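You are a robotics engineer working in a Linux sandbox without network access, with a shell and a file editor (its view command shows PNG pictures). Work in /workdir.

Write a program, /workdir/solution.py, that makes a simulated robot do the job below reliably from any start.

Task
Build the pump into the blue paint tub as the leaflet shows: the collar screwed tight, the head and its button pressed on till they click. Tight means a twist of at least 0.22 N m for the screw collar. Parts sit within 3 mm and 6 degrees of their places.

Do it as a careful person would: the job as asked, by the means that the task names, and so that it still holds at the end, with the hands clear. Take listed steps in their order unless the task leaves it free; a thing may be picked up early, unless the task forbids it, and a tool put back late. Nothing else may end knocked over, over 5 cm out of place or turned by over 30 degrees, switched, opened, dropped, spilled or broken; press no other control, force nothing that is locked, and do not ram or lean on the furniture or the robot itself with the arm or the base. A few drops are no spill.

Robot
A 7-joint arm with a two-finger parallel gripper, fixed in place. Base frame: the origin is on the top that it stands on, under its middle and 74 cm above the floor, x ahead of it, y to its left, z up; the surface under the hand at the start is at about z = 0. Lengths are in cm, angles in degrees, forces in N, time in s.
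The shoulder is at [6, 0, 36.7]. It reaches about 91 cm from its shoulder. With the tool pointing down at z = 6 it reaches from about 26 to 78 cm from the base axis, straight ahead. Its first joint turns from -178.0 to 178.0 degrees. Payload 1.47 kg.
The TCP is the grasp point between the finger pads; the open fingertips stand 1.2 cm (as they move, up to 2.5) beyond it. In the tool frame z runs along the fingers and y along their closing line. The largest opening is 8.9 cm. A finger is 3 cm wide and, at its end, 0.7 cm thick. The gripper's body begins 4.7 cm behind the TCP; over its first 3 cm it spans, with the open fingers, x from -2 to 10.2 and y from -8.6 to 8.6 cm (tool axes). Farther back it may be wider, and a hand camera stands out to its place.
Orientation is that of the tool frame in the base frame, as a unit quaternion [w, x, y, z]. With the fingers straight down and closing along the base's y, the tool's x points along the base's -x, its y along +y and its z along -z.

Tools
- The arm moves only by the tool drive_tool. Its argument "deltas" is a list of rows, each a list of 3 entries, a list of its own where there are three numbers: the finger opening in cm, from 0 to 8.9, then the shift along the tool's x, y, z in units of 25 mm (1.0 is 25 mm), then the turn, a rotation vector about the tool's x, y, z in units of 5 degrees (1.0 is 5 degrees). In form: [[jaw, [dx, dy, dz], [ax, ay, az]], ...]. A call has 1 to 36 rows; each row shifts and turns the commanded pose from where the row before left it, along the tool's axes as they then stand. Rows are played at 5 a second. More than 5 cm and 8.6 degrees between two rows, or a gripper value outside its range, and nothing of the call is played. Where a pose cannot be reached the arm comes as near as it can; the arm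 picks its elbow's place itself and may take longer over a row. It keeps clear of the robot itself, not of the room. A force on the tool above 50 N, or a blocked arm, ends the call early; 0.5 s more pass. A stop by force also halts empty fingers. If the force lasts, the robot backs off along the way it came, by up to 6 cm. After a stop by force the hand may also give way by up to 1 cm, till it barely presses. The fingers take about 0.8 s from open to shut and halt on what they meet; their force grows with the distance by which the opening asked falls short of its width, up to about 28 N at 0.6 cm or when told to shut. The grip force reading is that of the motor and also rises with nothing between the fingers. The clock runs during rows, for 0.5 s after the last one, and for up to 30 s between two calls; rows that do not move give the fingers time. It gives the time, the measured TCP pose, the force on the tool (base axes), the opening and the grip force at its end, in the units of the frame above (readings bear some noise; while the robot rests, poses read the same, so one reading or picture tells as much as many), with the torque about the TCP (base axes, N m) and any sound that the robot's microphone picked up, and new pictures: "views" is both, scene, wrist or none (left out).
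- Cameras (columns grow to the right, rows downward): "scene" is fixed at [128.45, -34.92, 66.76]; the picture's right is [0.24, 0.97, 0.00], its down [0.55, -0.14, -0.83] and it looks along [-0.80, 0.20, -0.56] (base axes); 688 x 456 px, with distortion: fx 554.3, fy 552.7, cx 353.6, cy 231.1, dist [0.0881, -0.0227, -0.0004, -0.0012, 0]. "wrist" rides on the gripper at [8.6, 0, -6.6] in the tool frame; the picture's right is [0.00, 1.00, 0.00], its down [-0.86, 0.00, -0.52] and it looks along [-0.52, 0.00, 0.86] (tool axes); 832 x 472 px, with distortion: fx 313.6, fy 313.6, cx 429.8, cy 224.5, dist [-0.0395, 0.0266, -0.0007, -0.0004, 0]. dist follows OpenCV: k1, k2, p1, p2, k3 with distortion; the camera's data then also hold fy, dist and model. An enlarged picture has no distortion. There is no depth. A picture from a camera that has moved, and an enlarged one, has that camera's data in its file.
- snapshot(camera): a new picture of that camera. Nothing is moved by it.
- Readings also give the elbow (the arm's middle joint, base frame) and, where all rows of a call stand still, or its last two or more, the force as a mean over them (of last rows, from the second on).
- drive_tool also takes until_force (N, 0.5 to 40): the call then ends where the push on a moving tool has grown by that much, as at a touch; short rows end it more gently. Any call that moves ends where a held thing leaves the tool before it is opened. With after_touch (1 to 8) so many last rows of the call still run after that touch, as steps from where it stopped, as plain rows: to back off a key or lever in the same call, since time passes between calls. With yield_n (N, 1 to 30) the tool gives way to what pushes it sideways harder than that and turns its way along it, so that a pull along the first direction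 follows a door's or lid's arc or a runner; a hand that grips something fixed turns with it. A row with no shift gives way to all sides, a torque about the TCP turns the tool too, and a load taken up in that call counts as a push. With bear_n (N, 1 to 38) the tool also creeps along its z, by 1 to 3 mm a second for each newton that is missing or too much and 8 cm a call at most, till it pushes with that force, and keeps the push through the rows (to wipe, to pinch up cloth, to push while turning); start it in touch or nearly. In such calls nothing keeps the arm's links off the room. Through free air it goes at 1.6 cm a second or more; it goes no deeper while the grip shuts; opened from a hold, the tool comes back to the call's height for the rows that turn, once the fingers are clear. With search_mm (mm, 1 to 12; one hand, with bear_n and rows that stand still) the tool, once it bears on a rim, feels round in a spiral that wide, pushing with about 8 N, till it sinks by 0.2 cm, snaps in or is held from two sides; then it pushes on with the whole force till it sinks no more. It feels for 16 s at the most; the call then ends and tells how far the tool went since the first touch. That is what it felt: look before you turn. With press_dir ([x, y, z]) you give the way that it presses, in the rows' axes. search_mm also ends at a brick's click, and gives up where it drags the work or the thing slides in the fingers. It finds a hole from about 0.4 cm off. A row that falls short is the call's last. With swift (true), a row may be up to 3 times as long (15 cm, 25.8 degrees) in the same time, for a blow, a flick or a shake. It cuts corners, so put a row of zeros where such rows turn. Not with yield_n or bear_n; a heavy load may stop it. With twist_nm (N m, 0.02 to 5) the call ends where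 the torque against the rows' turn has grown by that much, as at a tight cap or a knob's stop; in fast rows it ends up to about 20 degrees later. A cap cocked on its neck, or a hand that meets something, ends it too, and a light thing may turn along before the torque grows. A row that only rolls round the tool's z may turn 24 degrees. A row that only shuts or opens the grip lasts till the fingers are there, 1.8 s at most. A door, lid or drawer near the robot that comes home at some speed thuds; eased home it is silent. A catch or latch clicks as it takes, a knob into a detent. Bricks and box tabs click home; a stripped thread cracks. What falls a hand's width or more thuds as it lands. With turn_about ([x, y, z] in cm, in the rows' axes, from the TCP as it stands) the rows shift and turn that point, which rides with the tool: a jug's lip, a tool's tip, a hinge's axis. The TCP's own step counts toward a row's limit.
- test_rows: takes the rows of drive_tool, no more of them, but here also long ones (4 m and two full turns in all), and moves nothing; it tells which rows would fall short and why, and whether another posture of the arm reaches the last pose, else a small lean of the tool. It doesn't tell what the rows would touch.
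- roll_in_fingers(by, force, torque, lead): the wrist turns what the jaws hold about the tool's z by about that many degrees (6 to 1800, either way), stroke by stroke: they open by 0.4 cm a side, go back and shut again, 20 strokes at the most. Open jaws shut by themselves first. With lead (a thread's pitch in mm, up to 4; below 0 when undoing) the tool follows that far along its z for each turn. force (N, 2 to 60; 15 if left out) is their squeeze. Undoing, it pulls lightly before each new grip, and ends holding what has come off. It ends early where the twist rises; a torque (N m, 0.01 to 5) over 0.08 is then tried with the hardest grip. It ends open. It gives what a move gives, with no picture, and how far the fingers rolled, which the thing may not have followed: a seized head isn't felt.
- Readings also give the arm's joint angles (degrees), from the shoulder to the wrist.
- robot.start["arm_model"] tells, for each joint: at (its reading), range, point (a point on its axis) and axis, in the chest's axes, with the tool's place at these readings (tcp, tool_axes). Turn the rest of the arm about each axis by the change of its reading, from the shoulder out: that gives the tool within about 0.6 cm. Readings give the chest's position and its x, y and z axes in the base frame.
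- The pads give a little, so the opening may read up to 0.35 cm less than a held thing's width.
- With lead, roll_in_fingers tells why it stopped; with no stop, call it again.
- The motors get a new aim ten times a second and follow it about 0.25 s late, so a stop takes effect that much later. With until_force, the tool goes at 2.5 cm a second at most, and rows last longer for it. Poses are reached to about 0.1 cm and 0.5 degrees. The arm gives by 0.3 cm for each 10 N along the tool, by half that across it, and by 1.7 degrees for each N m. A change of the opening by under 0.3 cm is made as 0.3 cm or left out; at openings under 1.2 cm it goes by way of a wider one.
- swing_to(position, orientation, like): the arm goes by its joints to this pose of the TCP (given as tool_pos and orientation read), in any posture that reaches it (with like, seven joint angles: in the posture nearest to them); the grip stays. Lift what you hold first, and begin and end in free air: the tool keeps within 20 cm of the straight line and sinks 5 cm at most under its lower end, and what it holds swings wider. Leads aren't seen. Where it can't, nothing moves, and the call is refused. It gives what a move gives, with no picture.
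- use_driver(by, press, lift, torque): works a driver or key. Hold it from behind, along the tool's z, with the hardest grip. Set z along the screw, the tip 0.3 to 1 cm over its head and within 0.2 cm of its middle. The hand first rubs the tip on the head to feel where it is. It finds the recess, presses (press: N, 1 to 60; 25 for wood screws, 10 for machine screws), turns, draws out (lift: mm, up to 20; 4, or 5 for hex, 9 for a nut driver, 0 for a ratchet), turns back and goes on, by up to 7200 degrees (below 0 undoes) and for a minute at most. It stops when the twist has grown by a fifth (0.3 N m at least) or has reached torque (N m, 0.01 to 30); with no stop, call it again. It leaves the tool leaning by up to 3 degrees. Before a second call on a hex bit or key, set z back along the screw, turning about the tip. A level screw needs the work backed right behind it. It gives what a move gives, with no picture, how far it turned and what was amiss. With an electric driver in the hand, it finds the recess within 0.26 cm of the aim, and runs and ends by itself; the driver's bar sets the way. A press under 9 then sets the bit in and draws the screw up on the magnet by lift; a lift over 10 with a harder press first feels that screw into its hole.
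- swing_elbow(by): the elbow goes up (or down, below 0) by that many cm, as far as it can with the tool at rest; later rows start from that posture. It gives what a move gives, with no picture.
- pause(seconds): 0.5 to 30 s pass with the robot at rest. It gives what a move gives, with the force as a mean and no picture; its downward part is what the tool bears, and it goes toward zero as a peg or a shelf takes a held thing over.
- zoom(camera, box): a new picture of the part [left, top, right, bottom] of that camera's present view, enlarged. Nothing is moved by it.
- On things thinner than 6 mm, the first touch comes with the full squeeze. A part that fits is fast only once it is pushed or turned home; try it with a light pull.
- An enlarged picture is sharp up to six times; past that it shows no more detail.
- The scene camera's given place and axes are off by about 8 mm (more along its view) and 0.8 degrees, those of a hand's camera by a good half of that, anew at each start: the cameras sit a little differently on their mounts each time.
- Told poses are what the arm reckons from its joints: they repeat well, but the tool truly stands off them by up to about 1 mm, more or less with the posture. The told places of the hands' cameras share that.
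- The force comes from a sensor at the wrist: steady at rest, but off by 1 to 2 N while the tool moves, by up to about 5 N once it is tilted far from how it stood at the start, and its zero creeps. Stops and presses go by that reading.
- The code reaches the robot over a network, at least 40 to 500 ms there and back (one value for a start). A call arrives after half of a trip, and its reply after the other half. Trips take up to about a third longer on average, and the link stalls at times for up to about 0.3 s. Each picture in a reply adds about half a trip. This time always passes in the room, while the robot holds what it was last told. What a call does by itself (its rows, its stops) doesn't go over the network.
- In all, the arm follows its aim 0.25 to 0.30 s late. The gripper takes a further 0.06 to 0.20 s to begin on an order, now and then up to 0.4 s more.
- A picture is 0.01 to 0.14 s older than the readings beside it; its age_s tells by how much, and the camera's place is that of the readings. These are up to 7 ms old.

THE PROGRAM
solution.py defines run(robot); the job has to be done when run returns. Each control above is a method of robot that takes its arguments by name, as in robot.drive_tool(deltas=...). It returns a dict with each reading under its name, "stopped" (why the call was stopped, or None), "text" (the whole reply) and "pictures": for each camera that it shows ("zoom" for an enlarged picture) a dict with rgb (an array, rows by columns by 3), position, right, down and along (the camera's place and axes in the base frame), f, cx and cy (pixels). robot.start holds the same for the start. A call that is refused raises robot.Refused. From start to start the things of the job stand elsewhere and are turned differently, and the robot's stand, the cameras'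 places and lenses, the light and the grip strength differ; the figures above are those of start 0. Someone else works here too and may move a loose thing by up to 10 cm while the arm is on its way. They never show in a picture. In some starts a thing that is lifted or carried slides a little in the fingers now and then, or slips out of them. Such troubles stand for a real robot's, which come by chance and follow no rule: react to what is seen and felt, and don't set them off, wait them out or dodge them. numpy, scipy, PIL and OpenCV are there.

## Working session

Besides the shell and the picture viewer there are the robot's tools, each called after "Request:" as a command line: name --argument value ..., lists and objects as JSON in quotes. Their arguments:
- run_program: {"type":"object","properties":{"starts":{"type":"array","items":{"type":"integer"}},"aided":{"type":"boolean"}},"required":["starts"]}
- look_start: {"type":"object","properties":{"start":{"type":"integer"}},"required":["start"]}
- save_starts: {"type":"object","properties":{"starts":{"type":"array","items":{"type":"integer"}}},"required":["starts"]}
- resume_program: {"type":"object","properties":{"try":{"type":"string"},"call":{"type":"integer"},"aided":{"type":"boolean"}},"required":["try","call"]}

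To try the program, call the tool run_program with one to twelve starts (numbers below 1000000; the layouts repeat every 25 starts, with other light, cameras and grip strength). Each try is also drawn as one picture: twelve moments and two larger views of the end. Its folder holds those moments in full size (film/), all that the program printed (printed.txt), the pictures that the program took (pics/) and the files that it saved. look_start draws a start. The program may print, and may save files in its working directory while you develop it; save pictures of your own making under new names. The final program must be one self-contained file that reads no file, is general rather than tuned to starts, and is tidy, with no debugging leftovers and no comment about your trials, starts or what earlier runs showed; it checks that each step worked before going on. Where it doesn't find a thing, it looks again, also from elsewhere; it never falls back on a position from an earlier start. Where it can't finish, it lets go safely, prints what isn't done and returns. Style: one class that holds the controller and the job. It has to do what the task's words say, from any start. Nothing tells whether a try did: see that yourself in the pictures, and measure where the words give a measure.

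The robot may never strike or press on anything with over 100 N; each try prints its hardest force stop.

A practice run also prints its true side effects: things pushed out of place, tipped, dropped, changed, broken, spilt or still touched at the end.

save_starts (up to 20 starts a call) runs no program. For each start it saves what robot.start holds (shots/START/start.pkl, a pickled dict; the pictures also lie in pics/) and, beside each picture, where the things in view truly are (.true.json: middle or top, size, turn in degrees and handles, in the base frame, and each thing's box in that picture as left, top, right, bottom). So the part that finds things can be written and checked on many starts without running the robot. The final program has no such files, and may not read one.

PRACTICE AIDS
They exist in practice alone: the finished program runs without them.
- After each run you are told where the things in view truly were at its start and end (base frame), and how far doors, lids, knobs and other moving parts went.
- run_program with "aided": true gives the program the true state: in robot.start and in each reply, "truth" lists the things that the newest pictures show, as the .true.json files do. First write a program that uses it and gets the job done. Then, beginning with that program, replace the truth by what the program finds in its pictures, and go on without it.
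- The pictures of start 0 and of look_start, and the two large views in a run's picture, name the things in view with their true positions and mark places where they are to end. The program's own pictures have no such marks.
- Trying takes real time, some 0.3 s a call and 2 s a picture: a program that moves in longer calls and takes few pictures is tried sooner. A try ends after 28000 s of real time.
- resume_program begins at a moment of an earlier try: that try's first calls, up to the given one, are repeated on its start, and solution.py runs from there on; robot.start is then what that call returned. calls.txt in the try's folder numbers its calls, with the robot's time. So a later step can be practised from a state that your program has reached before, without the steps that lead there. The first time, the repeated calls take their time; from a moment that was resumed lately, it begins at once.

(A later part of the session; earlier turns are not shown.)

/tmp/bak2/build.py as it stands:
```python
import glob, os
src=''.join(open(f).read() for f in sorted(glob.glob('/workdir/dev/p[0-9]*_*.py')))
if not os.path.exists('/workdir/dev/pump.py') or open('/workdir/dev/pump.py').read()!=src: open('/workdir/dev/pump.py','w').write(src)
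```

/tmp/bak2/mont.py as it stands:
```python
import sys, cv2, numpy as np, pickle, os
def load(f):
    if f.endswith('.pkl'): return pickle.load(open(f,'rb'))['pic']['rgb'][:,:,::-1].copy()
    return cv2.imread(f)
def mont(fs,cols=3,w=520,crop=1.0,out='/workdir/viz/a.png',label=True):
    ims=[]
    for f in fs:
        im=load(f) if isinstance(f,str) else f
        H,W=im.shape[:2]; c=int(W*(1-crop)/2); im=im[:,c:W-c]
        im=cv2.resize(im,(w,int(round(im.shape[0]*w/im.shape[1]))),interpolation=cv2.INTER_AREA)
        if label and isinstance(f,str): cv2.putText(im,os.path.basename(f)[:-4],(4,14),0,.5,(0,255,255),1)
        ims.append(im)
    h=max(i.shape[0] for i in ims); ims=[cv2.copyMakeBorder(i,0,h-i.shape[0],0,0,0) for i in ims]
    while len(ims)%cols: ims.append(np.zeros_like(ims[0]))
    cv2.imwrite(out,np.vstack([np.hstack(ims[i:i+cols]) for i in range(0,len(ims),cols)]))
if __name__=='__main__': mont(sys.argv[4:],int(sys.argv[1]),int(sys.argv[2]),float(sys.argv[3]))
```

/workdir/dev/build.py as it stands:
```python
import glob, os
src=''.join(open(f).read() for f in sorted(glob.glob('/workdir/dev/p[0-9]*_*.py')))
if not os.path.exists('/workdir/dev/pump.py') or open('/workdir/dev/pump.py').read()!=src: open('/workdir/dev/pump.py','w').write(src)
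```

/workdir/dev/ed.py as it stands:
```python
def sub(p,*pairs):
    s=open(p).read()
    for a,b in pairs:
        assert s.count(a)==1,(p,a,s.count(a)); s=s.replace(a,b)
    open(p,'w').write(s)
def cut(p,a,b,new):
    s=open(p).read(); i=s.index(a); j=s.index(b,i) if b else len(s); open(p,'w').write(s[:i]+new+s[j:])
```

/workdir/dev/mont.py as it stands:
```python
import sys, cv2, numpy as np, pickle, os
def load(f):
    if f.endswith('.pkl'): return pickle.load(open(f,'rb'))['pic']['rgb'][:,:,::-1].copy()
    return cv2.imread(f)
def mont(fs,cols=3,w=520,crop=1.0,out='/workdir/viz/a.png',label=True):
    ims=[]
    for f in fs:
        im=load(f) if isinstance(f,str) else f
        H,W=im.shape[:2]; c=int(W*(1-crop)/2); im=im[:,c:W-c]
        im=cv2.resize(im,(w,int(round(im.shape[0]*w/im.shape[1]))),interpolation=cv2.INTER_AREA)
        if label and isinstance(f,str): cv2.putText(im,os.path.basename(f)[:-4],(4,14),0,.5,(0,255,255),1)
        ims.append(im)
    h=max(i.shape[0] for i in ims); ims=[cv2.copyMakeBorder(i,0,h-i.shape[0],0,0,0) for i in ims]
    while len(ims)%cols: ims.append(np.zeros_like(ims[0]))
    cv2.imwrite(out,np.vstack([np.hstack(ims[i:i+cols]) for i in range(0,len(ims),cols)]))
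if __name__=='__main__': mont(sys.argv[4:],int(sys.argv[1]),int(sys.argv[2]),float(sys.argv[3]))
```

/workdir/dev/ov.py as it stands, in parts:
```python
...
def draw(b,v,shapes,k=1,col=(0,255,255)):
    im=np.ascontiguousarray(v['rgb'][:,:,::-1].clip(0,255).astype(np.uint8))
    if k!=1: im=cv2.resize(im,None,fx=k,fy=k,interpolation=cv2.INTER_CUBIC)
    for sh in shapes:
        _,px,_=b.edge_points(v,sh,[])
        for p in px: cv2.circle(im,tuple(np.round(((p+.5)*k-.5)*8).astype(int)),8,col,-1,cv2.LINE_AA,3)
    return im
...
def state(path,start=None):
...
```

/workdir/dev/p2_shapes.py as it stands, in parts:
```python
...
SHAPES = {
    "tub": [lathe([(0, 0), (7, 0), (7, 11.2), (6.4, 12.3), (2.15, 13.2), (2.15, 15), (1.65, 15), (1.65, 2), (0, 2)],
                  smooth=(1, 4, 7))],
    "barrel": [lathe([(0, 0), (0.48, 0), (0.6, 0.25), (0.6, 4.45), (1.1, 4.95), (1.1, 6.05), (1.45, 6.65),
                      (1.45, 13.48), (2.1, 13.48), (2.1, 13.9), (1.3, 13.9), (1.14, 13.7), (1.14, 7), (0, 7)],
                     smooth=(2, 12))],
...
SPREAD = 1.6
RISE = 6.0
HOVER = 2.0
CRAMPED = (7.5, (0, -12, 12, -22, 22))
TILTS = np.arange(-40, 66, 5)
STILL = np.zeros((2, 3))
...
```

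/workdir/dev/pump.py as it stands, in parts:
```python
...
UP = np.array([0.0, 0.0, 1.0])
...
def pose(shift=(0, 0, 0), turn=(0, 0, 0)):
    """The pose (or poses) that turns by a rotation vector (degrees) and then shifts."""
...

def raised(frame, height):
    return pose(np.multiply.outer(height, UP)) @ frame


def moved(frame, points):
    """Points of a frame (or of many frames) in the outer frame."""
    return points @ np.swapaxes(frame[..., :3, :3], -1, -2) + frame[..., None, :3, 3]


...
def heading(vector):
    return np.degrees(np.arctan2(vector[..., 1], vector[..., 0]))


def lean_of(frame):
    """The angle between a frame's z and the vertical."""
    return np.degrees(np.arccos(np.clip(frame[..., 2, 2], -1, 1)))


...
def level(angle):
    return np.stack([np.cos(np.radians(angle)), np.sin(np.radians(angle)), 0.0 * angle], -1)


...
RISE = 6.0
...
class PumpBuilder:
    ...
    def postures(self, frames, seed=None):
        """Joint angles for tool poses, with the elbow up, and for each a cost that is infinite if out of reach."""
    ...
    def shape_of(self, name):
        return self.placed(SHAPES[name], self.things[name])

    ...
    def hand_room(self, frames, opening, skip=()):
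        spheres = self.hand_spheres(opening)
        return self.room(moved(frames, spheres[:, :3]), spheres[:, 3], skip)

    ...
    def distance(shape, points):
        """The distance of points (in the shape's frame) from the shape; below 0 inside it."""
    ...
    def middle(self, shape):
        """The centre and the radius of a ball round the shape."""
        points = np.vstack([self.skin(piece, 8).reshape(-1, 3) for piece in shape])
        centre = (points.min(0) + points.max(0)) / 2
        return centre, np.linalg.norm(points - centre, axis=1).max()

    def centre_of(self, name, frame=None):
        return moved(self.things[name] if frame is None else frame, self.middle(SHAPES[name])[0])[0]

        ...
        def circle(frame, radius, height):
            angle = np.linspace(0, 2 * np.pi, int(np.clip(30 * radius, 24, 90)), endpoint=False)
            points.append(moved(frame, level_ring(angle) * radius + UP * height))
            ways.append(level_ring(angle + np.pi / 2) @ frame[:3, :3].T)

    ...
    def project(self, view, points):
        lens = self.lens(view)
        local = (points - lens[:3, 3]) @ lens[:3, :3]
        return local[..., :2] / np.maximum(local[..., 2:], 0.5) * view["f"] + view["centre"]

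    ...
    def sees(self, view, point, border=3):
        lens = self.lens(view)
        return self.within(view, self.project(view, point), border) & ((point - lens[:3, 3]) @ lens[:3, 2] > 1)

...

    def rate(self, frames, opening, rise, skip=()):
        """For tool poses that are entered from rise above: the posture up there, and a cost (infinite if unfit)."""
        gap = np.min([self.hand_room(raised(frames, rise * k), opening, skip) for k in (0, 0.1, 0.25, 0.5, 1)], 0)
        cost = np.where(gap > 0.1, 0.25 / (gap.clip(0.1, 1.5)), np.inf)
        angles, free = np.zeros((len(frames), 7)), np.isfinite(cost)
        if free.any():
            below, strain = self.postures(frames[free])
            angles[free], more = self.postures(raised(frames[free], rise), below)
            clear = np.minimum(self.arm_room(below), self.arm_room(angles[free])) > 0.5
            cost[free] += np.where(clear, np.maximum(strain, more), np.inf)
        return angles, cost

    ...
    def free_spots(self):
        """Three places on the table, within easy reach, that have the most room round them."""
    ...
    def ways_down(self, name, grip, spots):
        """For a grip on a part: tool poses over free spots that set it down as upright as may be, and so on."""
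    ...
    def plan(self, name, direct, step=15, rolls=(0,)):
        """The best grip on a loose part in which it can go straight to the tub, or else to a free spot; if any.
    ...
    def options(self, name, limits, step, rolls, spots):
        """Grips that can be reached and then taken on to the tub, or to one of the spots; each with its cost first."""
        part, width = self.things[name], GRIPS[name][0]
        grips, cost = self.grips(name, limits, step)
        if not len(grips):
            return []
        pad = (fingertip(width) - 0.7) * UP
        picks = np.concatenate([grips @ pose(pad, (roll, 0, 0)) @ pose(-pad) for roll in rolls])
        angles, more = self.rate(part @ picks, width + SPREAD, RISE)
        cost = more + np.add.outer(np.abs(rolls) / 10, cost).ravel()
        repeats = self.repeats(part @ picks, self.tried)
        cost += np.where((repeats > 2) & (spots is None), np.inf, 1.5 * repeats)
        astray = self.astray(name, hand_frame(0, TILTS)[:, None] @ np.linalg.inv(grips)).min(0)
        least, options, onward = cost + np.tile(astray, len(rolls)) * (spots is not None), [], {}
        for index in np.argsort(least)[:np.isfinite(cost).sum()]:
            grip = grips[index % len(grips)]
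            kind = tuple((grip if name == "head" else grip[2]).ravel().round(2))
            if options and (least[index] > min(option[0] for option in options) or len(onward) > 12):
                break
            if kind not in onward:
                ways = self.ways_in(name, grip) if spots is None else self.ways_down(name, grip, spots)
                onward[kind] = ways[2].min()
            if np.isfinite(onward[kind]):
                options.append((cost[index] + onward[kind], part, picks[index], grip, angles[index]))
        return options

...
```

```bash
cd /workdir; cat dev/p5_see.py
```

```text
    # Shapes

    @staticmethod
    def distance(shape, points):
        """The distance of points (in the shape's frame) from the shape; below 0 inside it."""
        least = np.inf
        for piece in shape:
            local = (points - piece["frame"][:3, 3]) @ piece["frame"][:3, :3]
            if "profile" in piece:
                cell = np.stack([local[..., 2] + 1, np.hypot(local[..., 0], local[..., 1])], -1) / GRAIN
                nearest = np.clip(cell + 0.5, 0, np.array(piece["depth"].shape) - 1).astype(int)
                beyond = np.maximum(np.linalg.norm(cell - nearest, axis=-1) - 1, 0)
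                gap = piece["depth"][nearest[..., 0], nearest[..., 1]] + 0.9 * GRAIN * beyond
            else:
                across = (local[..., 1:] @ piece["normals"].T - (piece["section"] * piece["normals"]).sum(1)).max(-1)
                along = abs(local[..., 0]) - piece["half"]
                gap = np.where((across > 0) & (along > 0), np.hypot(across, along), np.maximum(across, along))
            least = np.minimum(least, gap)
        return least

    @staticmethod
    def placed(shape, frame):
        return [dict(piece, frame=frame @ piece["frame"]) for piece in shape]

    @staticmethod
    def skin(piece, count=24):
        """Rings of points round a piece, one ring for each corner of its outline (prisms: one ring in all)."""
        if "profile" in piece:
            angle = np.linspace(0, 2 * np.pi, count, endpoint=False)
            radius, height = piece["profile"].T[:, :, None]
            rings = np.stack([radius * np.cos(angle), radius * np.sin(angle), height + 0 * angle], -1)
        else:
            rings = np.array([[(x, y, z) for y, z in piece["section"]] for x in (-piece["half"], piece["half"])])
        return moved(piece["frame"], rings)

    def middle(self, shape):
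        """The centre and the radius of a ball round the shape."""
        points = np.vstack([self.skin(piece, 8).reshape(-1, 3) for piece in shape])
        centre = (points.min(0) + points.max(0)) / 2
        return centre, np.linalg.norm(points - centre, axis=1).max()

    def centre_of(self, name, frame=None):
        return moved(self.things[name] if frame is None else frame, self.middle(SHAPES[name])[0])[0]

    def top_of(self, name):
        return self.skin(SHAPES[name][0])[..., 2].max()

    def outline(self, shape, eye, screens=()):
        """Points on the edges of a placed shape that an eye sees past the screens, and the edges' directions."""
        points, ways = [], []

        def line(frame, start, end, gap):
            count = int(np.clip(np.linalg.norm(end - start) / gap, 2, 40))
            points.append(moved(frame, start + np.outer((np.arange(count) + 0.5) / count, end - start)))
            ways.append(np.tile(frame[:3, :3] @ unit(end - start), (count, 1)))

        def circle(frame, radius, height):
            angle = np.linspace(0, 2 * np.pi, int(np.clip(30 * radius, 24, 90)), endpoint=False)
            points.append(moved(frame, level_ring(angle) * radius + UP * height))
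            ways.append(level_ring(angle + np.pi / 2) @ frame[:3, :3].T)

        def level_ring(angle):
            return np.stack([np.cos(angle), np.sin(angle), 0 * angle], -1)

        for piece in shape:
            frame = piece["frame"]
            if "section" in piece:
                left, right = self.skin(dict(piece, frame=pose()))
                for k in range(len(left)):
                    for start, end in ((left[k], right[k]), (left[k], left[k - 1]), (right[k], right[k - 1])):
                        if np.linalg.norm(end - start) > 1:
                            line(frame, start, end, 0.6)
            elif piece["profile"] is SHAPES["ball"][0]["profile"]:
                centre = moved(frame, 0.65 * UP)[0]
                circle(self.pointing(centre, eye - centre), 0.65, 0.02)
            else:
                x, y, z = (eye - frame[:3, 3]) @ frame[:3, :3]
                profile = piece["profile"]
                for k, (radius, height) in enumerate(profile):
                    if radius > 0 and k not in piece["smooth"]:
                        circle(frame, radius, height)
                    out, rise = profile[min(k + 1, len(profile) - 1)] - profile[k]
                    grazing = (rise * radius + out * (z - height)) / (rise * np.hypot(x, y) + 1e-9)
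                    if rise > 0.2 and abs(grazing) < 1:
                        for way in level_ring(np.arctan2(y, x) + np.array([1, -1]) * np.arccos(grazing)):
                            line(frame, way * radius + UP * height, way * (radius + out) + UP * (height + rise), 0.2)
        points, ways = np.vstack(points), np.vstack(ways)
        rays = unit(eye - points)[:, None]
        near = points[:, None] + rays * np.r_[0.08:1:0.08, 1:4:0.2, 4:16:0.6][:, None]
        seen = self.distance(shape, near).min(1) > -0.03
        seen &= ~self.blocked(screens, points, eye)
        return points[seen], ways[seen]

    def blocked(self, screens, points, eyes):
        """Which of the lines of sight from points to eyes pass through one of the screens."""
        points, eyes = np.broadcast_arrays(points, eyes)
        length = 0.93 * np.linalg.norm(eyes - points, axis=1)
        ways, hidden = unit(eyes - points), np.zeros(len(points), bool)
        for piece in screens:
            frame = piece["frame"]
            if "profile" in piece:
                size = piece["profile"].max(0) * [1, 0.5]
                offset = moved(frame, size[1] * UP) - points
                near = np.linalg.norm(np.cross(offset, ways), axis=1) < np.hypot(*size)
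                steps = (offset * ways).sum(1)[near, None] + np.linspace(-1, 1, 40) * np.hypot(*size)
                along = points[near, None] + ways[near, None] * steps.clip(0.08, length[near, None])[..., None]
                hidden[near] |= self.distance([piece], along).min(1) < -0.03
            else:
                normals = np.vstack([np.insert(piece["normals"], 0, 0, 1), [[1, 0, 0], [-1, 0, 0]]]) @ frame[:3, :3].T
                limits = np.r_[(piece["section"] * piece["normals"]).sum(1), piece["half"], piece["half"]] - 0.03
                rates = ways @ normals.T + 1e-9
                cuts = (limits - (points - frame[:3, 3]) @ normals.T) / rates
                entry = np.where(rates < 0, cuts, 0.08).max(1)
                hidden |= entry < np.where(rates > 0, cuts, length[:, None]).min(1)
        return hidden

    @staticmethod
    def pointing(origin, axis):
        """A frame with its z along the axis and its x level."""
        axis = unit(axis)
        side = unit(np.cross(UP, axis)) if abs(axis[2]) < 0.99999 else np.array([1.0, 0, 0])
        frame = pose(origin)
        frame[:3, :3] = np.stack([side, np.cross(axis, side), axis], 1)
        return frame

    # Pictures

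    def view_of(self, camera, picture):
        left, _, right = np.linalg.svd(np.array([picture["right"], picture["down"], picture["along"]]).T)
        told = pose(picture["position"])
        told[:3, :3] = left @ right
        smooth = cv2.GaussianBlur(np.asarray(picture["rgb"], np.float32), (0, 0), 0.9)
        return dict(camera=camera, told=told, f=picture["f"], centre=np.array([picture["cx"], picture["cy"]]),
                    rgb=smooth, tone=np.sqrt(smooth + 8) * 24, hand=[])

    def lens(self, view):
        return view["told"] @ self.mounts[view["camera"]]

    def project(self, view, points):
        lens = self.lens(view)
        local = (points - lens[:3, 3]) @ lens[:3, :3]
        return local[..., :2] / np.maximum(local[..., 2:], 0.5) * view["f"] + view["centre"]

    def cast(self, view, pixels, height):
        """Where the rays through pixels meet the level plane at a height."""
        lens = self.lens(view)
        flat = (np.asarray(pixels, float) - view["centre"]) / view["f"]
        rays = flat @ lens[:3, :2].T + lens[:3, 2]
        return lens[:3, 3] + rays * (height - lens[2, 3]) / np.minimum(rays[..., 2:], -1e-3)

    def scale(self, view, point):
        """Pixels to the cm at a point."""
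        lens = self.lens(view)
        return view["f"] / max((point - lens[:3, 3]) @ lens[:3, 2], 0.5)

    @staticmethod
    def sample(image, pixels):
        pixels = np.asarray(pixels, np.float32)
        return cv2.remap(image, pixels[..., 0], pixels[..., 1], cv2.INTER_LINEAR, borderMode=cv2.BORDER_REPLICATE)

    @staticmethod
    def within(view, pixels, border=3):
        return np.all((pixels > border) & (pixels < np.array(view["rgb"].shape[1::-1]) - 1 - border), -1)

    def silhouette(self, view, shape, size=None, origin=(0, 0)):
        """The pixels that a placed shape covers."""
        mask = np.zeros(size or view["rgb"].shape[:2], np.uint8)
        lens = self.lens(view)
        for piece in shape:
            rings = self.skin(piece)
            for pair in zip(rings, rings[1:]):
                points = np.vstack(pair)
                depth = (points - lens[:3, 3]) @ lens[:3, 2] - 1
                ahead, behind = points[depth > 0], points[depth <= 0]
                if len(ahead) and len(behind):
                    share = depth[depth > 0, None] / (depth[depth > 0, None] - depth[depth <= 0])
                    cuts = ahead[:, None] + (behind - ahead[:, None]) * share[..., None]
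                    ahead = np.vstack([ahead, cuts.reshape(-1, 3)])
                if len(ahead):
                    corners = np.round((self.project(view, ahead) - origin) * 8).astype(np.int32)
                    cv2.fillConvexPoly(mask, cv2.convexHull(corners), 1, shift=3)
        return mask > 0

    def edge_points(self, view, shape, screens):
        """The shape's edge points in a picture: in space, in pixels, and their normals in pixels."""
        points, ways = self.outline(shape, self.lens(view)[:3, 3], [*screens, *view["hand"]])
        pixels = self.project(view, points)
        along = unit(self.project(view, points + 0.01 * ways) - pixels)
        keep = self.within(view, pixels)
        return points[keep], pixels[keep], along[keep, ::-1] * [1, -1]

    def nearest_edges(self, view, pixels, normals, reach):
        """How far along each normal the picture has an edge, and how plain that edge is (0 to 1)."""
        steps = np.arange(-reach - 1.5, reach + 1.51, 0.5)
        line = pixels[:, None] + normals[:, None] * steps[:, None]
        side = normals[:, None, ::-1] * [1.5, -1.5]
        tones = sum(self.sample(view["tone"], line + k * side) for k in (-1, 0, 1)) / 3
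        slope, steps = np.linalg.norm(tones[:, 2:] - tones[:, :-2], axis=2), steps[2:-2]
        before, here, after = slope[:, :-2], slope[:, 1:-1], slope[:, 2:]
        merit = np.sqrt(here) * ((here >= before) & (here >= after)) * np.exp(-0.6 * (steps / reach) ** 2)
        best = np.arange(len(pixels)), merit.argmax(1)
        bend = np.minimum(before[best] - 2 * here[best] + after[best], -1e-6)
        offset = steps[best[1]] + np.clip(0.25 * (before[best] - after[best]) / bend, -0.5, 0.5)
        return offset, np.clip((here[best] - 2.5) / 5, 0, 1) * (merit[best] > 0)

    def best_shift(self, view, pixels, normals, reach):
        """The shift (pixels) that lays the edge points best on the picture's edges."""
        step = max(1.0, reach / 14)
        tone = cv2.GaussianBlur(view["tone"], (0, 0), 0.6 * step)
        slopes = [cv2.Sobel(tone, cv2.CV_32F, *order) * step / 8 for order in ((1, 0), (0, 1))]
        span = np.arange(-np.ceil(reach / step), np.ceil(reach / step) + 1) * step
        shifts = np.array([s for s in itertools.product(span, span) if np.hypot(*s) <= reach + step])
        thin = slice(None, None, len(pixels) // 200 + 1)
        spots = pixels[thin, None] + shifts
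        across = sum(self.sample(slope, spots) * normals[thin, k, None, None] for k, slope in enumerate(slopes))
        return shifts[np.tanh(np.linalg.norm(across, axis=2) / 14).mean(0).argmax()]

    def fit(self, shape, frame, views, play, slack=0.5, screens=(), axes=np.eye(3), mount_play=None):
        """Lays a shape on the edges in the views, from a guess at its pose.

        play tells how far the guess may be off in its three shifts and three turns (along axes), and slack how far
        off it may look in a picture. With mount_play the camera's mount is corrected too.
        """
        own_centre = self.middle(shape)[0]
        weight = 1 / np.r_[play, np.zeros(6) if mount_play is None else mount_play].clip(1e-5) ** 2
        total = np.zeros(12)
        for reach in ([None] if slack else []) + [0.25, 0.15, 0.08, 0.05, 0.04]:
            centre = moved(frame, own_centre)[0]
            rows, misses, trusts = [], [], []
            for view in views:
                points, pixels, normals = self.edge_points(view, self.placed(shape, frame), screens)
                if len(points) < 8:
                    continue
                lens, scale = self.lens(view), self.scale(view, centre)
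                if reach is None:
                    offset = normals @ self.best_shift(view, pixels, normals, slack * scale)
                    trust = np.ones(len(points))
                else:
                    offset, trust = self.nearest_edges(view, pixels, normals, max(2.0, reach * scale))
                local = (points - lens[:3, 3]) @ lens[:3, :3]
                pull = np.c_[normals, -(normals * local[:, :2]).sum(1) / local[:, 2]] * view["f"] / local[:, 2:] / scale
                push = pull @ lens[:3, :3].T
                rows.append(np.c_[push @ axes, np.radians(np.cross(points - centre, push)) @ axes,
                                  -pull, -np.radians(np.cross(local, pull))])
                misses.append(offset / scale)
                trusts.append(trust)
            if not rows:
                break
            rows, misses, trusts = np.vstack(rows), np.concatenate(misses), np.concatenate(trusts)
            step = np.zeros(12)
            for round_ in range(5):
                width = (reach or 1) * (1 if round_ == 0 else 0.35)
                trust = trusts / (1 + ((misses - rows @ step) / width) ** 2) / (0.04 + (reach or 0.3) / 2) ** 2
                system = (rows.T * trust) @ rows + np.diag(weight)
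                step = np.linalg.solve(system, rows.T @ (trust * misses) - weight * total)
            total += step
            frame = pose(centre + axes @ step[:3], axes @ step[3:6]) @ pose(-centre) @ frame
            if mount_play is not None:
                self.mounts[views[0]["camera"]] = self.mounts[views[0]["camera"]] @ pose(step[6:9], step[9:])
        return frame

    def support(self, shape, frame, views, screens=()):
        """The share of a shape's edges that the pictures show where it is thought to be."""
        hits = [np.zeros(4)]
        for view in views:
            points, pixels, normals = self.edge_points(view, self.placed(shape, frame), screens)
            if len(points):
                scale = self.scale(view, points.mean(0))
                offset, trust = self.nearest_edges(view, pixels, normals, max(2.0, 0.06 * scale))
                hits.append(trust * (abs(offset) < max(1.0, 0.04 * scale)))
        return float(np.concatenate(hits).mean())
```

```bash
cd /workdir/runs; python ../dev/mont.py 3 600 0.75 040_start45/v007_seat_barrel_0.jpg 040_start45/v008_seat_barrel_0.jpg 040_start45/v009_seat_barrel_0.jpg 040_start45/v009_seat_barrel_1.jpg 040_start47/v006_loc_barrel_0.jpg 040_start47/v011_loc_barrel_0.jpg
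```

```text
(no output)
```

View /workdir/viz/a.png

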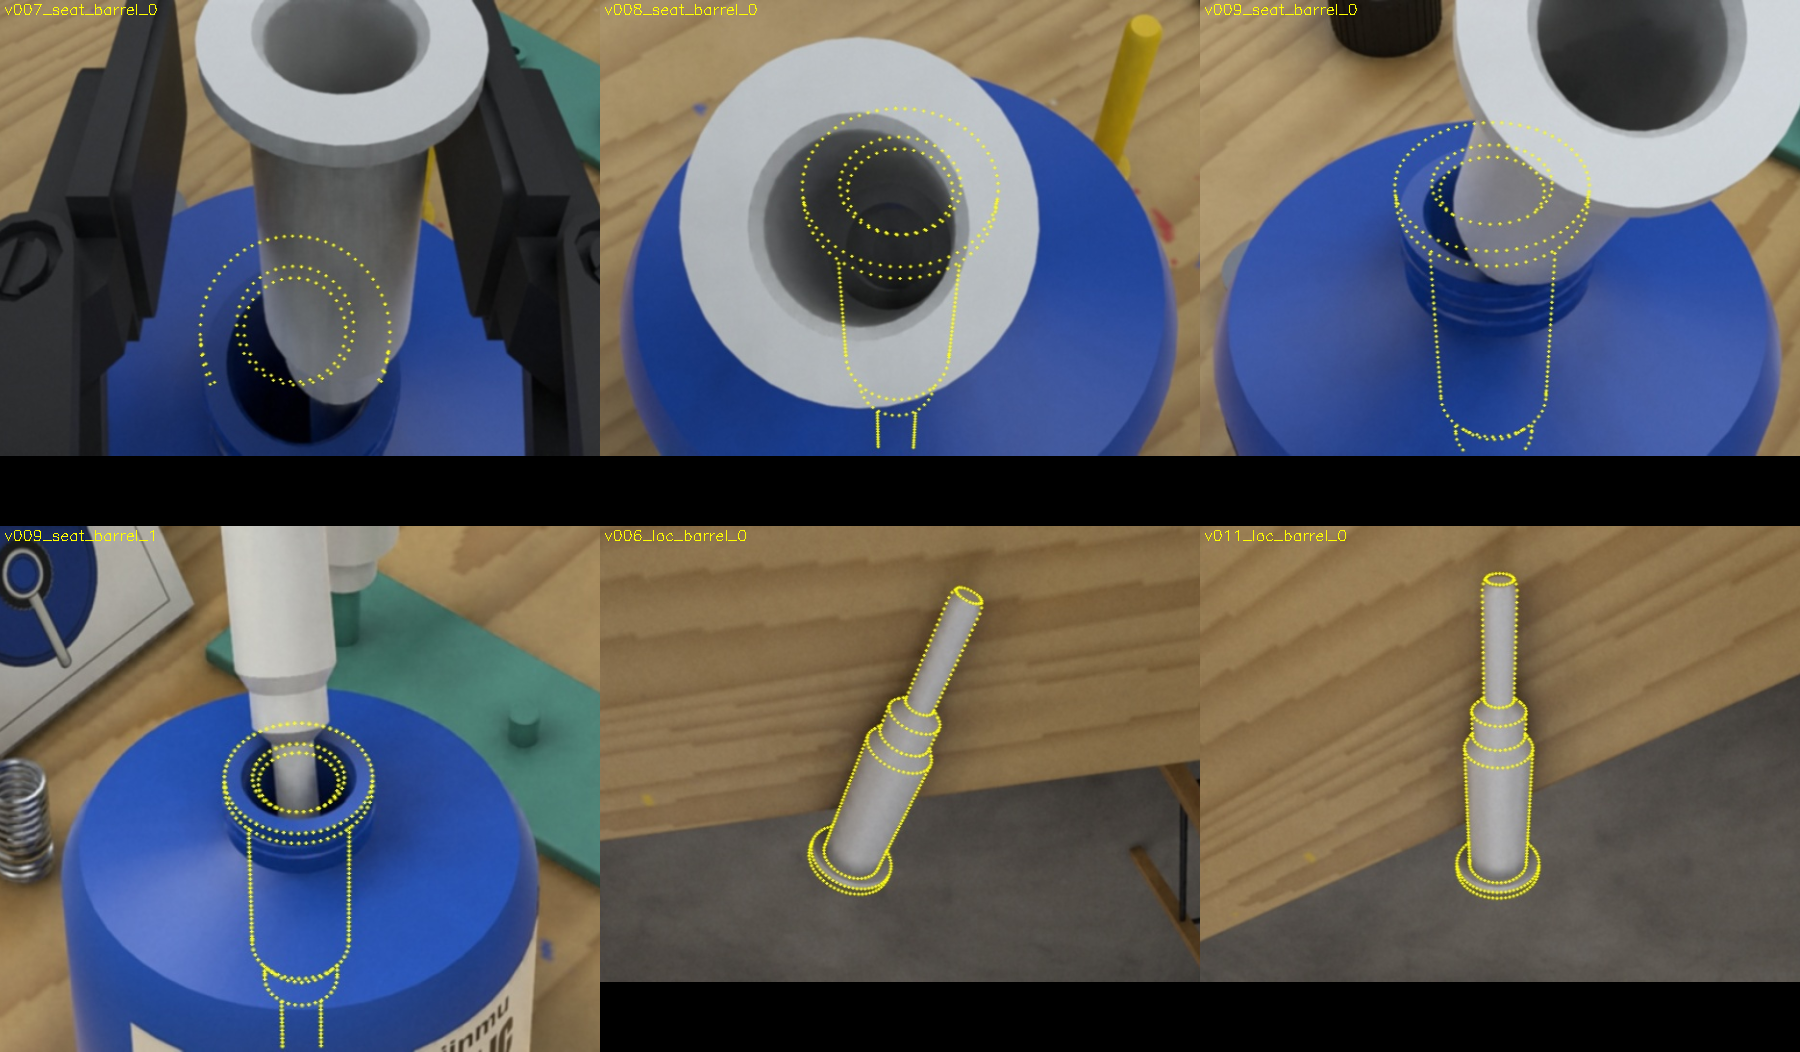

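```bash
cd /workdir/dev; cat > t54.py <<'EOF'
from ov import *
import sys
b,V,T=state(glob.glob('/workdir/runs/%s/v*_survey.pkl'%sys.argv[1])[0])
print({n:F[:2,3].round() for n,F in b.things.items()})
ims=[]
for v in V:
    im=draw(b,v,[b.shape_of(n) for n in b.things if n not in('wall','column','stand')])
    ok=b.sees(v,b.table)
    for p in b.project(v,b.table[ok]): cv2.circle(im,tuple(np.round(p).astype(int)),3,(0,0,255),-1)
    ims.append(im)
mont(ims,3,600)
EOF
OMP_NUM_THREADS=1 python t54.py 040_start47
```

```text
{'stand': array([0., 0.]), 'column': array([0., 0.]), 'tub': array([43., 35.]), 'leaflet': array([39., 57.]), 'wall': array([39., 57.]), 'well rack': array([23., 31.]), 'head': array([62., 27.]), 'peg rack': array([62., 19.]), 'barrel': array([29., 32.]), 'collar': array([ 9., 42.]), 'bush': array([63., 31.]), 'piston': array([42., 11.]), 'sleeve': array([74., 32.]), 'button': array([13., 35.]), 'spring': array([45., 20.]), 'ball': array([35., 19.])}
```

View /workdir/viz/a.png

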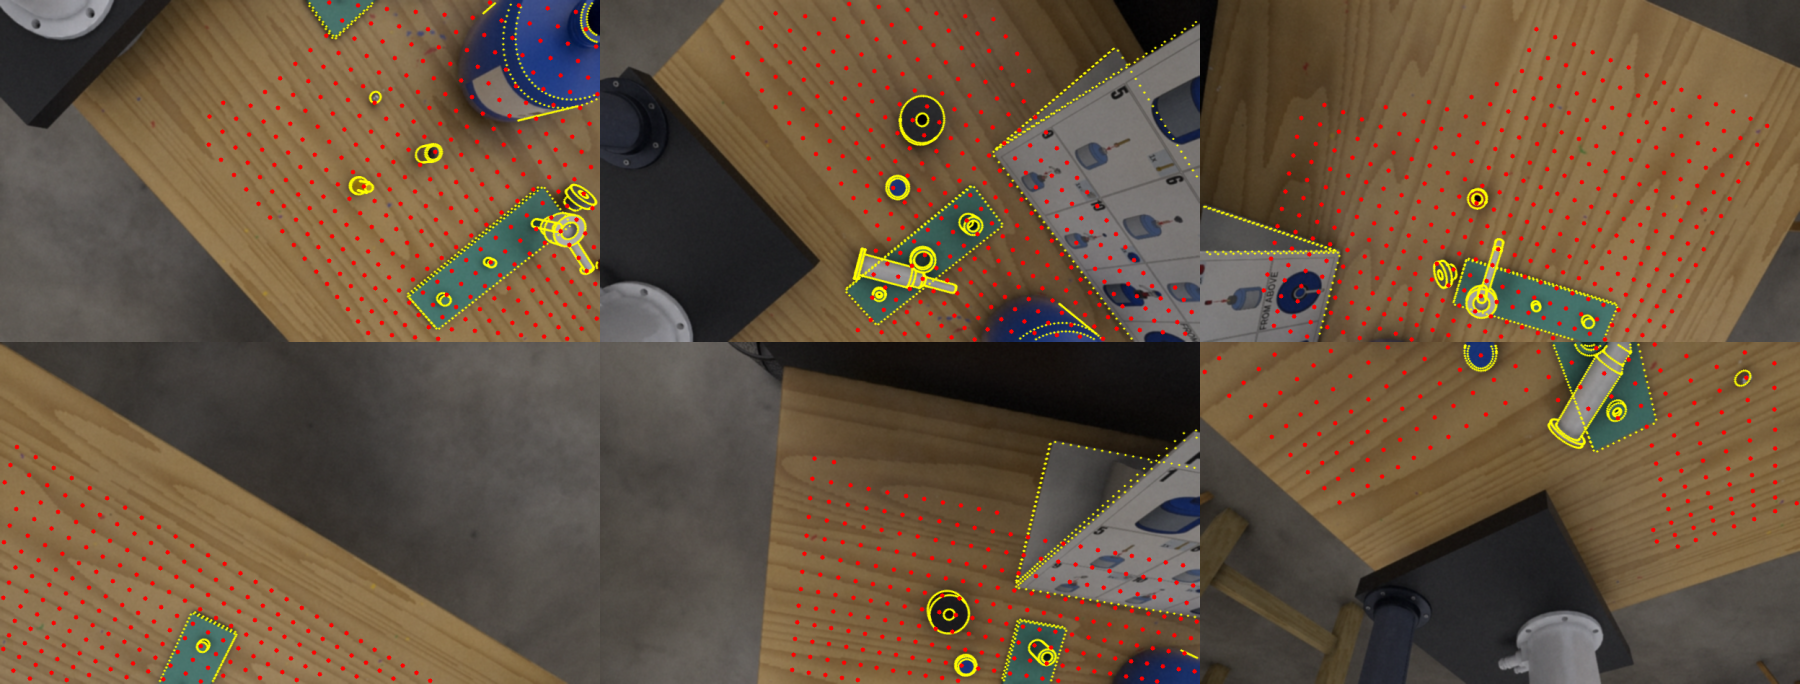

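```bash
cd /workdir/runs; sed -n 50,72p 040_start47/calls.txt | cut -c1-200; grep -h MOVED 040_start47/log.txt; ls 040_start47/film; cd ../dev; cat > t55.py <<'EOF'
from ov import *
b,V,T=state('/workdir/runs/040_start47/v004_plan_barrel.pkl')
p=b.plan('barrel',False); b.held='barrel'; b.hold=np.linalg.inv(p[2])
S=b.free_spots(); print(S)
F,A,C=b.ways_down('barrel',p[2],S)
for i in np.argsort(C)[:3]:
    P=raised(F[i],-RISE)@b.hold; print(C[i],b.centre_of('barrel',P),heading(P[:3,2]),lean_of(P))
print(b.things['barrel'])
EOF
OMP_NUM_THREADS=1 python t55.py; cd ../runs; python ../dev/mont.py 3 600 0.9 040_start74/v035_pick_collar_0.jpg 040_start74/v037_loc_collar_0.jpg 040_start74/v041_loc_collar_0.jpg 040_start47/film/01*.png 040_start47/film/02*.png 040_start74/film/11*.png
```

```text
50 102.8 s pause
51 103.0 s zoom
52 104.5 s drive_tool
53 105.4 s drive_tool
54 106.3 s drive_tool
55 108.9 s drive_tool
56 109.9 s drive_tool
57 110.8 s drive_tool
58 111.7 s drive_tool
59 113.1 s drive_tool
60 114.6 s drive_tool
61 116.6 s drive_tool
62 118.7 s swing_to
63 121.6 s swing_to
64 122.8 s pause
65 126.3 s drive_tool
66 128.6 s drive_tool
67 130.3 s drive_tool
68 132.3 s swing_to
69 133.5 s pause
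70 133.6 s zoom
71 138.9 s swing_to
72 140.1 s pause
00_0s.png
01_36s.png
02_85s.png
03_126s.png
04_180s.png
05_226s.png
06_318s.png
07_396s.png
08_545s.png
09_752s.png
10_836s.png
11_975s.png
[[48.  -1.   0. ]
 [38.  -1.   0. ]
 [55.5 -1.   0. ]]
0.5005210226847889 [58.57 -7.    1.52] -120.00000000000001 84.99999999999999
0.5100898862743111 [51.07 -7.    1.52] -120.00000000000001 84.99999999999999
0.5103743648490416 [51.07  5.    1.52] 120.00000000000001 84.99999999999999
[[ 0.56 -0.01 -0.83 29.08]
 [-0.83 -0.   -0.56 31.79]
 [ 0.    1.   -0.01  2.32]
 [ 0.    0.    0.    1.  ]]
```

View /workdir/viz/a.png

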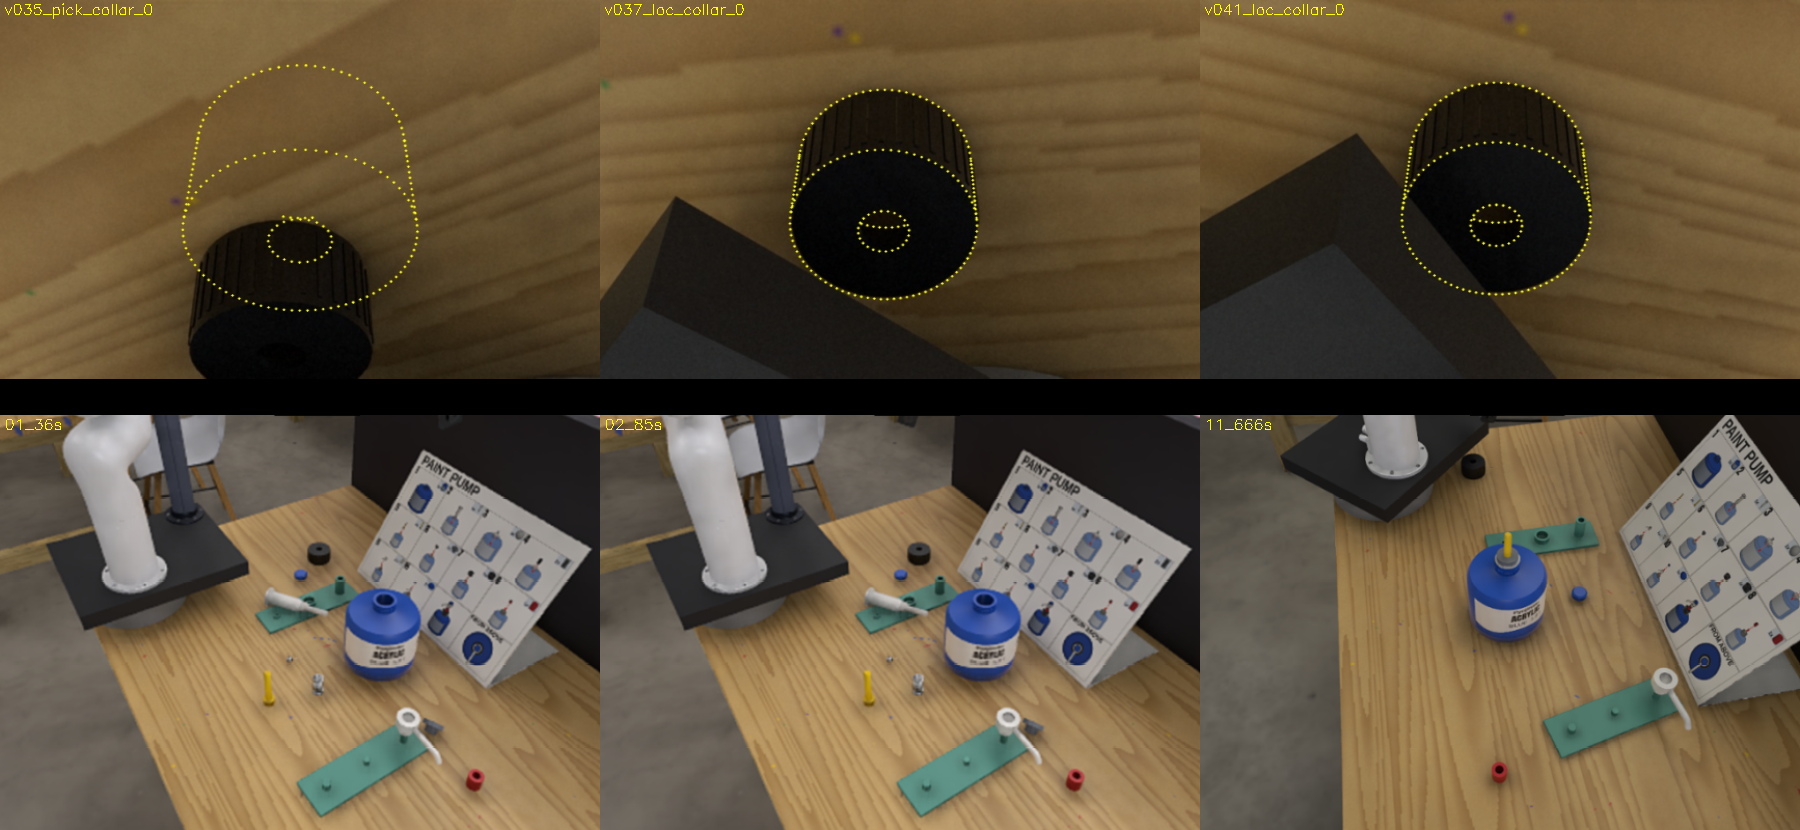

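```bash
cd /workdir/runs; grep -B12 -A6 STOPPED 040_start46/log.txt | cut -c1-260; echo; grep -A28 '== head' 040_start70/log.txt | head -48 | cut -c1-200; grep -n 'moved(' ../dev/p[4-8]*.py | cut -c1-170
```

```text
    tub err [-0.04 -0.03  0.04] lean 0/0
[42|53|160|v2] == barrel 262 260
   stack ['scene'] [-0.  0.] 0.79 err [-0.05 -0.03  0.04] 
[49|93|192|v3] locate barrel 1.31 ['0.85@84', '0.85@84', '0.25@84'] [63.67 44.45  0.83] err [-0.02 -0.1  -0.01] lean 84/85
   plan barrel direct  lean 90 [0.   1.08 9.6 ] 0.2s
[53|100|198|v5] pick barrel sup 0.89 d 0.07 err [ 0.02 -0.15 -0.03] lean 84/85 tool lean 6
   stack ['scene'] [-0.  0.] 0.78 err [-0.05 -0.03  0.04] 
   stack ['wrist', 'scene'] [0.13 0.02] 0.85 err [ 0.08 -0.01  0.04] 
[74|126|224|v6] held barrel sup ['0.92', '0.43'] err [ 0.03 -0.07 -0.02] lean 0/0 slid [-0.06 -0.04 -0.07] [-0.   0.4 -0. ] | tub err [ 0.08 -0.01  0.04] lean 0/0
   entry [0. 0.] z 14.23 [ 0.  -0.2  0.2] None
   lowered z 7.09 want 7.13 [ 0.3 -0.3 -0.1] None
   stack ['wrist', 'scene'] [-0.12 -0.02] 0.71 err [-0.04 -0.03  0.04] 
   STOPPED drive_tool stopped in row 1: the force on the tool passed its limit at 50 N (the readings are from after the stop); the commanded pose is now the measured one [42.21, 21.53, 16.81] [0.0, -0.3, -0.5]
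[87|139|240|v7] seated barrel 0.94/0.94 [0.1  0.28 1.61] err [0.14 0.03 0.06] lean 0/0
[87|139|241|v8] == ball 262 261
   stack ['scene'] [-0.12  0.23] 0.54 err [-0.04 -0.08  0.04] 
[95|150|252|v9] locate ball 0.95 ['0.79@0', '0.80@0'] [15.22 29.03  0.17] err [ 0.12 -0.07  0.12] lean 0/0
   plan ball direct  lean 10 [-0.17 -0.62  2.73] 0.4s
[99|155|258|v11] pick ball sup 0.76 d 0.17 err [-0.01 -0.08  0.01] lean 0/0 tool lean 10
--
[286|361|506|v36] held collar sup ['0.78', '0.87'] err [-0.1   0.02  0.  ] lean 0/0 slid [ 0.   -0.    0.07] [ 0. -0.  0.] | piston err [-0.03  0.   -0.06] lean 0/0
   entry [0. 0.] z 20.26 [-0.1  0.1  0.3] None
 17.90/3 17.89/5 17.67/2   lowered z 14.59 want 14.60 [ 0.5 -2.9  2.5] None
   stack ['wrist', 'scene'] [0.03 0.08] 0.80 err [0.   0.01 0.04] lea
[305|382|544|v37] seated collar 0.95/0.94 [-0.01  0.09 14.62] err [-0.03  0.03  0.02] lean 0/0
   rolled 120.0 2  [42.0, 20.99, 17.85] 120.3
   rolled 120.0 2  [42.0, 20.96, 17.67] 120.2
   rolled 120.0 2  [42.02, 20.95, 17.49] 120.5
   rolled 120.0 2  [42.02, 20.96, 17.44] 120.7
   rolled 120.0 2  [42.02, 20.87, 17.31] 120.4
   rolled 120.0 2  [42.02, 20.99, 17.16] 121.3
   rolled 120.0 2  [42.03, 20.96, 16.97] 119.5
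   STOPPED roll_in_fingers the twist at the wrist rose to the torque asked for [41.95, 20.78, 16.94] [-0.5, 0.0, 0.1]
   rolled 62.0 3 the twist at the wri [41.95, 20.78, 16.94] 72.6
   tw 0.00/0   tw 0.05/5   tw 0.18/9   tw 0.31/12[361|526|810|v38] seated collar 0.89/0.85 [-0.11 -0.04 13.61] err [-0.04 -0.    0.01] lean 0/0
[361|526|810|v39] == sleeve 262 261
   stack ['scene'] [-0.05 -0.05] 0.73 err [ 0.02 -0.01  0.04] 
[369|534|821|v40] locate sleeve 1.12 ['0.96@0', '0.37@91', '0.37@89'] [52.85 38.6   0.03] err [-0.05  0.    0.03] lean 0/0
   plan sleeve direct  lean 0 [0. 0. 3.] 0.7s

[415|681|954|v47] == head 262 248
   stack ['scene'] [-0.02  0.01] 0.84 err [-0.08 -0.02  0.08] 
[424|695|968|v48] label 117.5 err 0.5
   CUTOFF head ['button'] 1s
[430|705|980|v48] locate button 1.42 ['0.93@0', '0.56@36', '0.59@35'] [84.68 22.04 -0.  ] err [-0.12 -0.06 -0.05] lean 0/0
   plan button REGRASP  lean 40 [-0.43  0.12  3.03] 0.7s
[435|716|989|v49] pick button sup 0.88 d 0.06 err [-0.13 -0.01 -0.07] lean 0/0 tool lean 40
   MOVED button [84.8, 22.1, 0.9] [84.8, 22.0, 6.8] 71.0 71.0 443
   MOVED button [84.8, 22.0, 6.8] [77.3, 24.1, 15.9] 71.0 72.0 444
   MOVED button [77.3, 24.1, 15.9] [63.5, 12.9, 37.9] 72.0 43.0 445
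   MOVED button [63.5, 12.9, 37.9] [36.0, 11.4, 47.3] 43.0 37.0 446
   MOVED button [36.0, 11.4, 47.3] [51.1, -24.4, 23.4] 37.0 44.0 447
   MOVED button [51.1, -24.4, 23.4] [32.2, -36.0, 6.9] 44.0 57.0 448
   MOVED button [32.3, -36.0, 6.9] [32.3, -36.0, 0.9] 57.0 57.0 450
[459|759|1035|v50] locate head 1.34 ['0.91@3', '0.28@179', '0.36@5'] [ 47.13 -13.38   3.96] err [-0.1  -0.02  0.01] lean 3/3 yaw -0.4
   plan head direct  lean 0 [-0.    0.    3.42] 0.7s
[463|767|1043|v52] pick head sup 0.90 d 0.02 err [-0.1  -0.03  0.03] lean 3/3 yaw -0.4 tool lean 3
   stack ['scene'] [-0.03  0.01] 0.84 err [-0.08 -0.02  0.08] 
   stack ['wrist', 'scene'] [-0.01  0.  ] 0.87 err [-0.06 -0.03  0.08] 
[480|791|1078|v53] held head sup ['0.81', '0.51'] err [-0.06 -0.09  0.1 ] lean 1/0 yaw 0.2 slid [ 0.22  0.04 -0.05] [-0.4 -0.7 -0.3] | piston err [-0.13  0.04 -0.07] lean 1/0
 23.98/0 23.89/1   entry [0. 0.] z 20.36 [0.4 0.4 3.6] None
 23.76/4 23.72/5 23.69/7 23.64/8 23.64/9 23.57/11 23.57/12 23.52/13 23.49/15   heard snap drive_tool
 23.09/11   lowered z 19.64 want 20.10 [-0.7 -0.1 10.6] None
[508|829|1216|v54] seated head 0.82/0.97 [ 0.03  0.08 19.65] err [-0.09 -0.04  0.11] lean 2/0 yaw -0.4
[510|829|1219|v55] seated head 0.82/0.97 [ 0.03  0.08 19.65] err [-0.09 -0.04  0.11] lean 2/0 yaw -0.4
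[510|829|1219|v56] == button 262 248
   stack ['scene'] [-0.03  0.02] 0.81 err [-0.09 -0.01  0.08] 
[517|841|1232|v57] locate button 1.36 ['0.84@0', '0.40@180', '0.45@41'] [ 32.21 -36.02   0.03] err [-0.09 -0.02 -0.02] lean 0/0
   plan button direct  lean 0 [ 0.   -0.    3.28] 0.3s
../dev/p4_arm.py:72:        return self.room(moved(frames, spheres[:, :3]), spheres[:, 3], skip)
../dev/p4_arm.py:85:        return self.room(moved(frames, points), 0.0, (name, *skip))
../dev/p5_see.py:35:        return moved(piece["frame"], rings)
../dev/p5_see.py:44:        return moved(self.things[name] if frame is None else frame, self.middle(SHAPES[name])[0])[0]
../dev/p5_see.py:55:            points.append(moved(frame, start + np.outer((np.arange(count) + 0.5) / count, end - start)))
../dev/p5_see.py:60:            points.append(moved(frame, level_ring(angle) * radius + UP * height))
../dev/p5_see.py:75:                centre = moved(frame, 0.65 * UP)[0]
../dev/p5_see.py:104:                offset = moved(frame, size[1] * UP) - points
../dev/p5_see.py:229:            centre = moved(frame, own_centre)[0]
../dev/p5_spot.py:32:        return min(moved(frame, self.skin(piece).reshape(-1, 3))[:, 2].min() for piece in SHAPES[name])
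../dev/p5_spot.py:69:                        pixel = np.round(self.project(small, moved(best[1], centre))[0]).astype(int)
../dev/p5_spot.py:78:        centre = moved(frame, centre)[0]
../dev/p5_spot.py:100:        centre = moved(frame, self.middle(SHAPES[name])[0])[0]
../dev/p5_spot.py:141:        rings = moved(self.pointing(centre, eye - centre), rings)
../dev/p5_spot.py:218:                    pixels = self.project(view, moved(frames, points))
../dev/p6_plan.py:30:        x, y, z = np.moveaxis(moved(np.linalg.inv(grips), np.linspace([1.9, 0, 2.45], [7, 0, 2.1], 18)), -1, 0)
../dev/p6_plan.py:77:        return max(seat, rim + 0.25 - moved(grip, np.array([[1.5, 0, tip], [-1.5, 0, tip]]))[:, 2].min())
../dev/p6_plan.py:116:        parts[:, :3, 3] -= moved(parts, self.middle(SHAPES[name])[0])[:, 0]
../dev/p8_job.py:43:        return under, moved(self.things[under], self.top_of(under) * UP)[0]
```

```bash
cd /workdir/dev; cat > /tmp/e.py <<'EOF'
import sys; sys.path.insert(0,'/workdir/dev')
from ed import *
sub('p1_geo.py',('''def raised(frame, height):
    return pose(np.multiply.outer(height, UP)) @ frame''','''def raised(frame, height, way=UP):
    return pose(np.multiply.outer(height, way)) @ frame'''))
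sub('p6_plan.py',
('''parts[:, :3, 3] -= moved(parts, self.middle(SHAPES[name])[0])[:, 0]''','''parts[:, :3, 3] = -parts[:, :3, :3] @ self.middle(SHAPES[name])[0]'''),
('''    def rate(self, frames, opening, rise, skip=()):
        """For tool poses that are entered from rise above: the posture up there, and a cost (infinite if unfit)."""
        gap = np.min([self.hand_room(raised(frames, rise * k), opening, skip) for k in (0, 0.1, 0.25, 0.5, 1)], 0)
''','''    def way_up(self, point):
        """The way from a point into the open, for each cm of rise: straight up, or slanted out from under the stand."""
        ways = np.vstack([UP, UP + 1.5 * level(np.arange(0, 360, 15.0))])
        gaps = self.distance(SHAPES["stand"], point + np.multiply.outer([2, 4, 6, 8], ways)).min(0)
        return UP if gaps[0] > OVERHANG else ways[gaps.argmax()]

    def rate(self, frames, opening, rise, skip=(), way=UP):
        """For tool poses that are entered from rise above: the posture up there, and a cost (infinite if unfit)."""
        gap = np.min([self.hand_room(raised(frames, rise * k, way), opening, skip) for k in (0, 0.1, 0.25, 0.5, 1)], 0)
'''),
('''self.postures(raised(frames[free], rise), below)''','''self.postures(raised(frames[free], rise, way), below)'''),
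('''angles, more = self.rate(part @ picks, width + SPREAD, RISE)''','''angles, more = self.rate(part @ picks, width + SPREAD, RISE, way=self.way_up(self.centre_of(name)))'''))
sub('p2_shapes.py',('''HOVER = 2.0
''','''HOVER = 2.0
OVERHANG = 4.0
'''))
EOF
python /tmp/e.py
cat > t56.py <<'EOF'
from ov import *
import pump,sys
b,V,T=state(sorted(glob.glob('/workdir/runs/040_start74/v*_plan_collar.pkl'))[1])
def ok(n):
    for i,a in enumerate(((True,),(False,),(True,*CRAMPED),(False,*CRAMPED))):
        p=b.plan(n,*a)
        if p: return 'DRdr'[i]+'%2.0f'%(180-lean_of(p[0]@p[1]))
    return ' - '
print(ok('collar'),b.way_up(b.centre_of('collar')))
b.things.pop('well rack'); b.things.pop('collar')
for n in sys.argv[1:]:
  print(n)
  for x,y in [(10,16),(12,16),(14,16),(16,16),(18,16),(20,16),(15,5),(17,5),(19,5),(21,5),(23,5),(12,20),(12,23),(12,25),(12,27),(4,19),(4,22),(4,25),(4,28),(16,-12),(18,-12),(20,-12),(10,-16),(10,-19),(10,-22)]:
    b.things[n]=pose((x,y,0)); out=[]
    for pump.OVERHANG in(-9,99): out.append(ok(n))
    print((x,y),'gap %.1f'%b.distance(SHAPES['stand'],np.array([x,y,8.5])),out,b.way_up(b.centre_of(n))[:2],flush=True)
  b.things.pop(n)
EOF
(OMP_NUM_THREADS=1 python t56.py collar > /tmp/o1 &  OMP_NUM_THREADS=1 python t56.py sleeve > /tmp/o2; wait); paste /tmp/o1 /tmp/o2 | column -t -s$'\t'
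```

```text
bash: column: command not found
```

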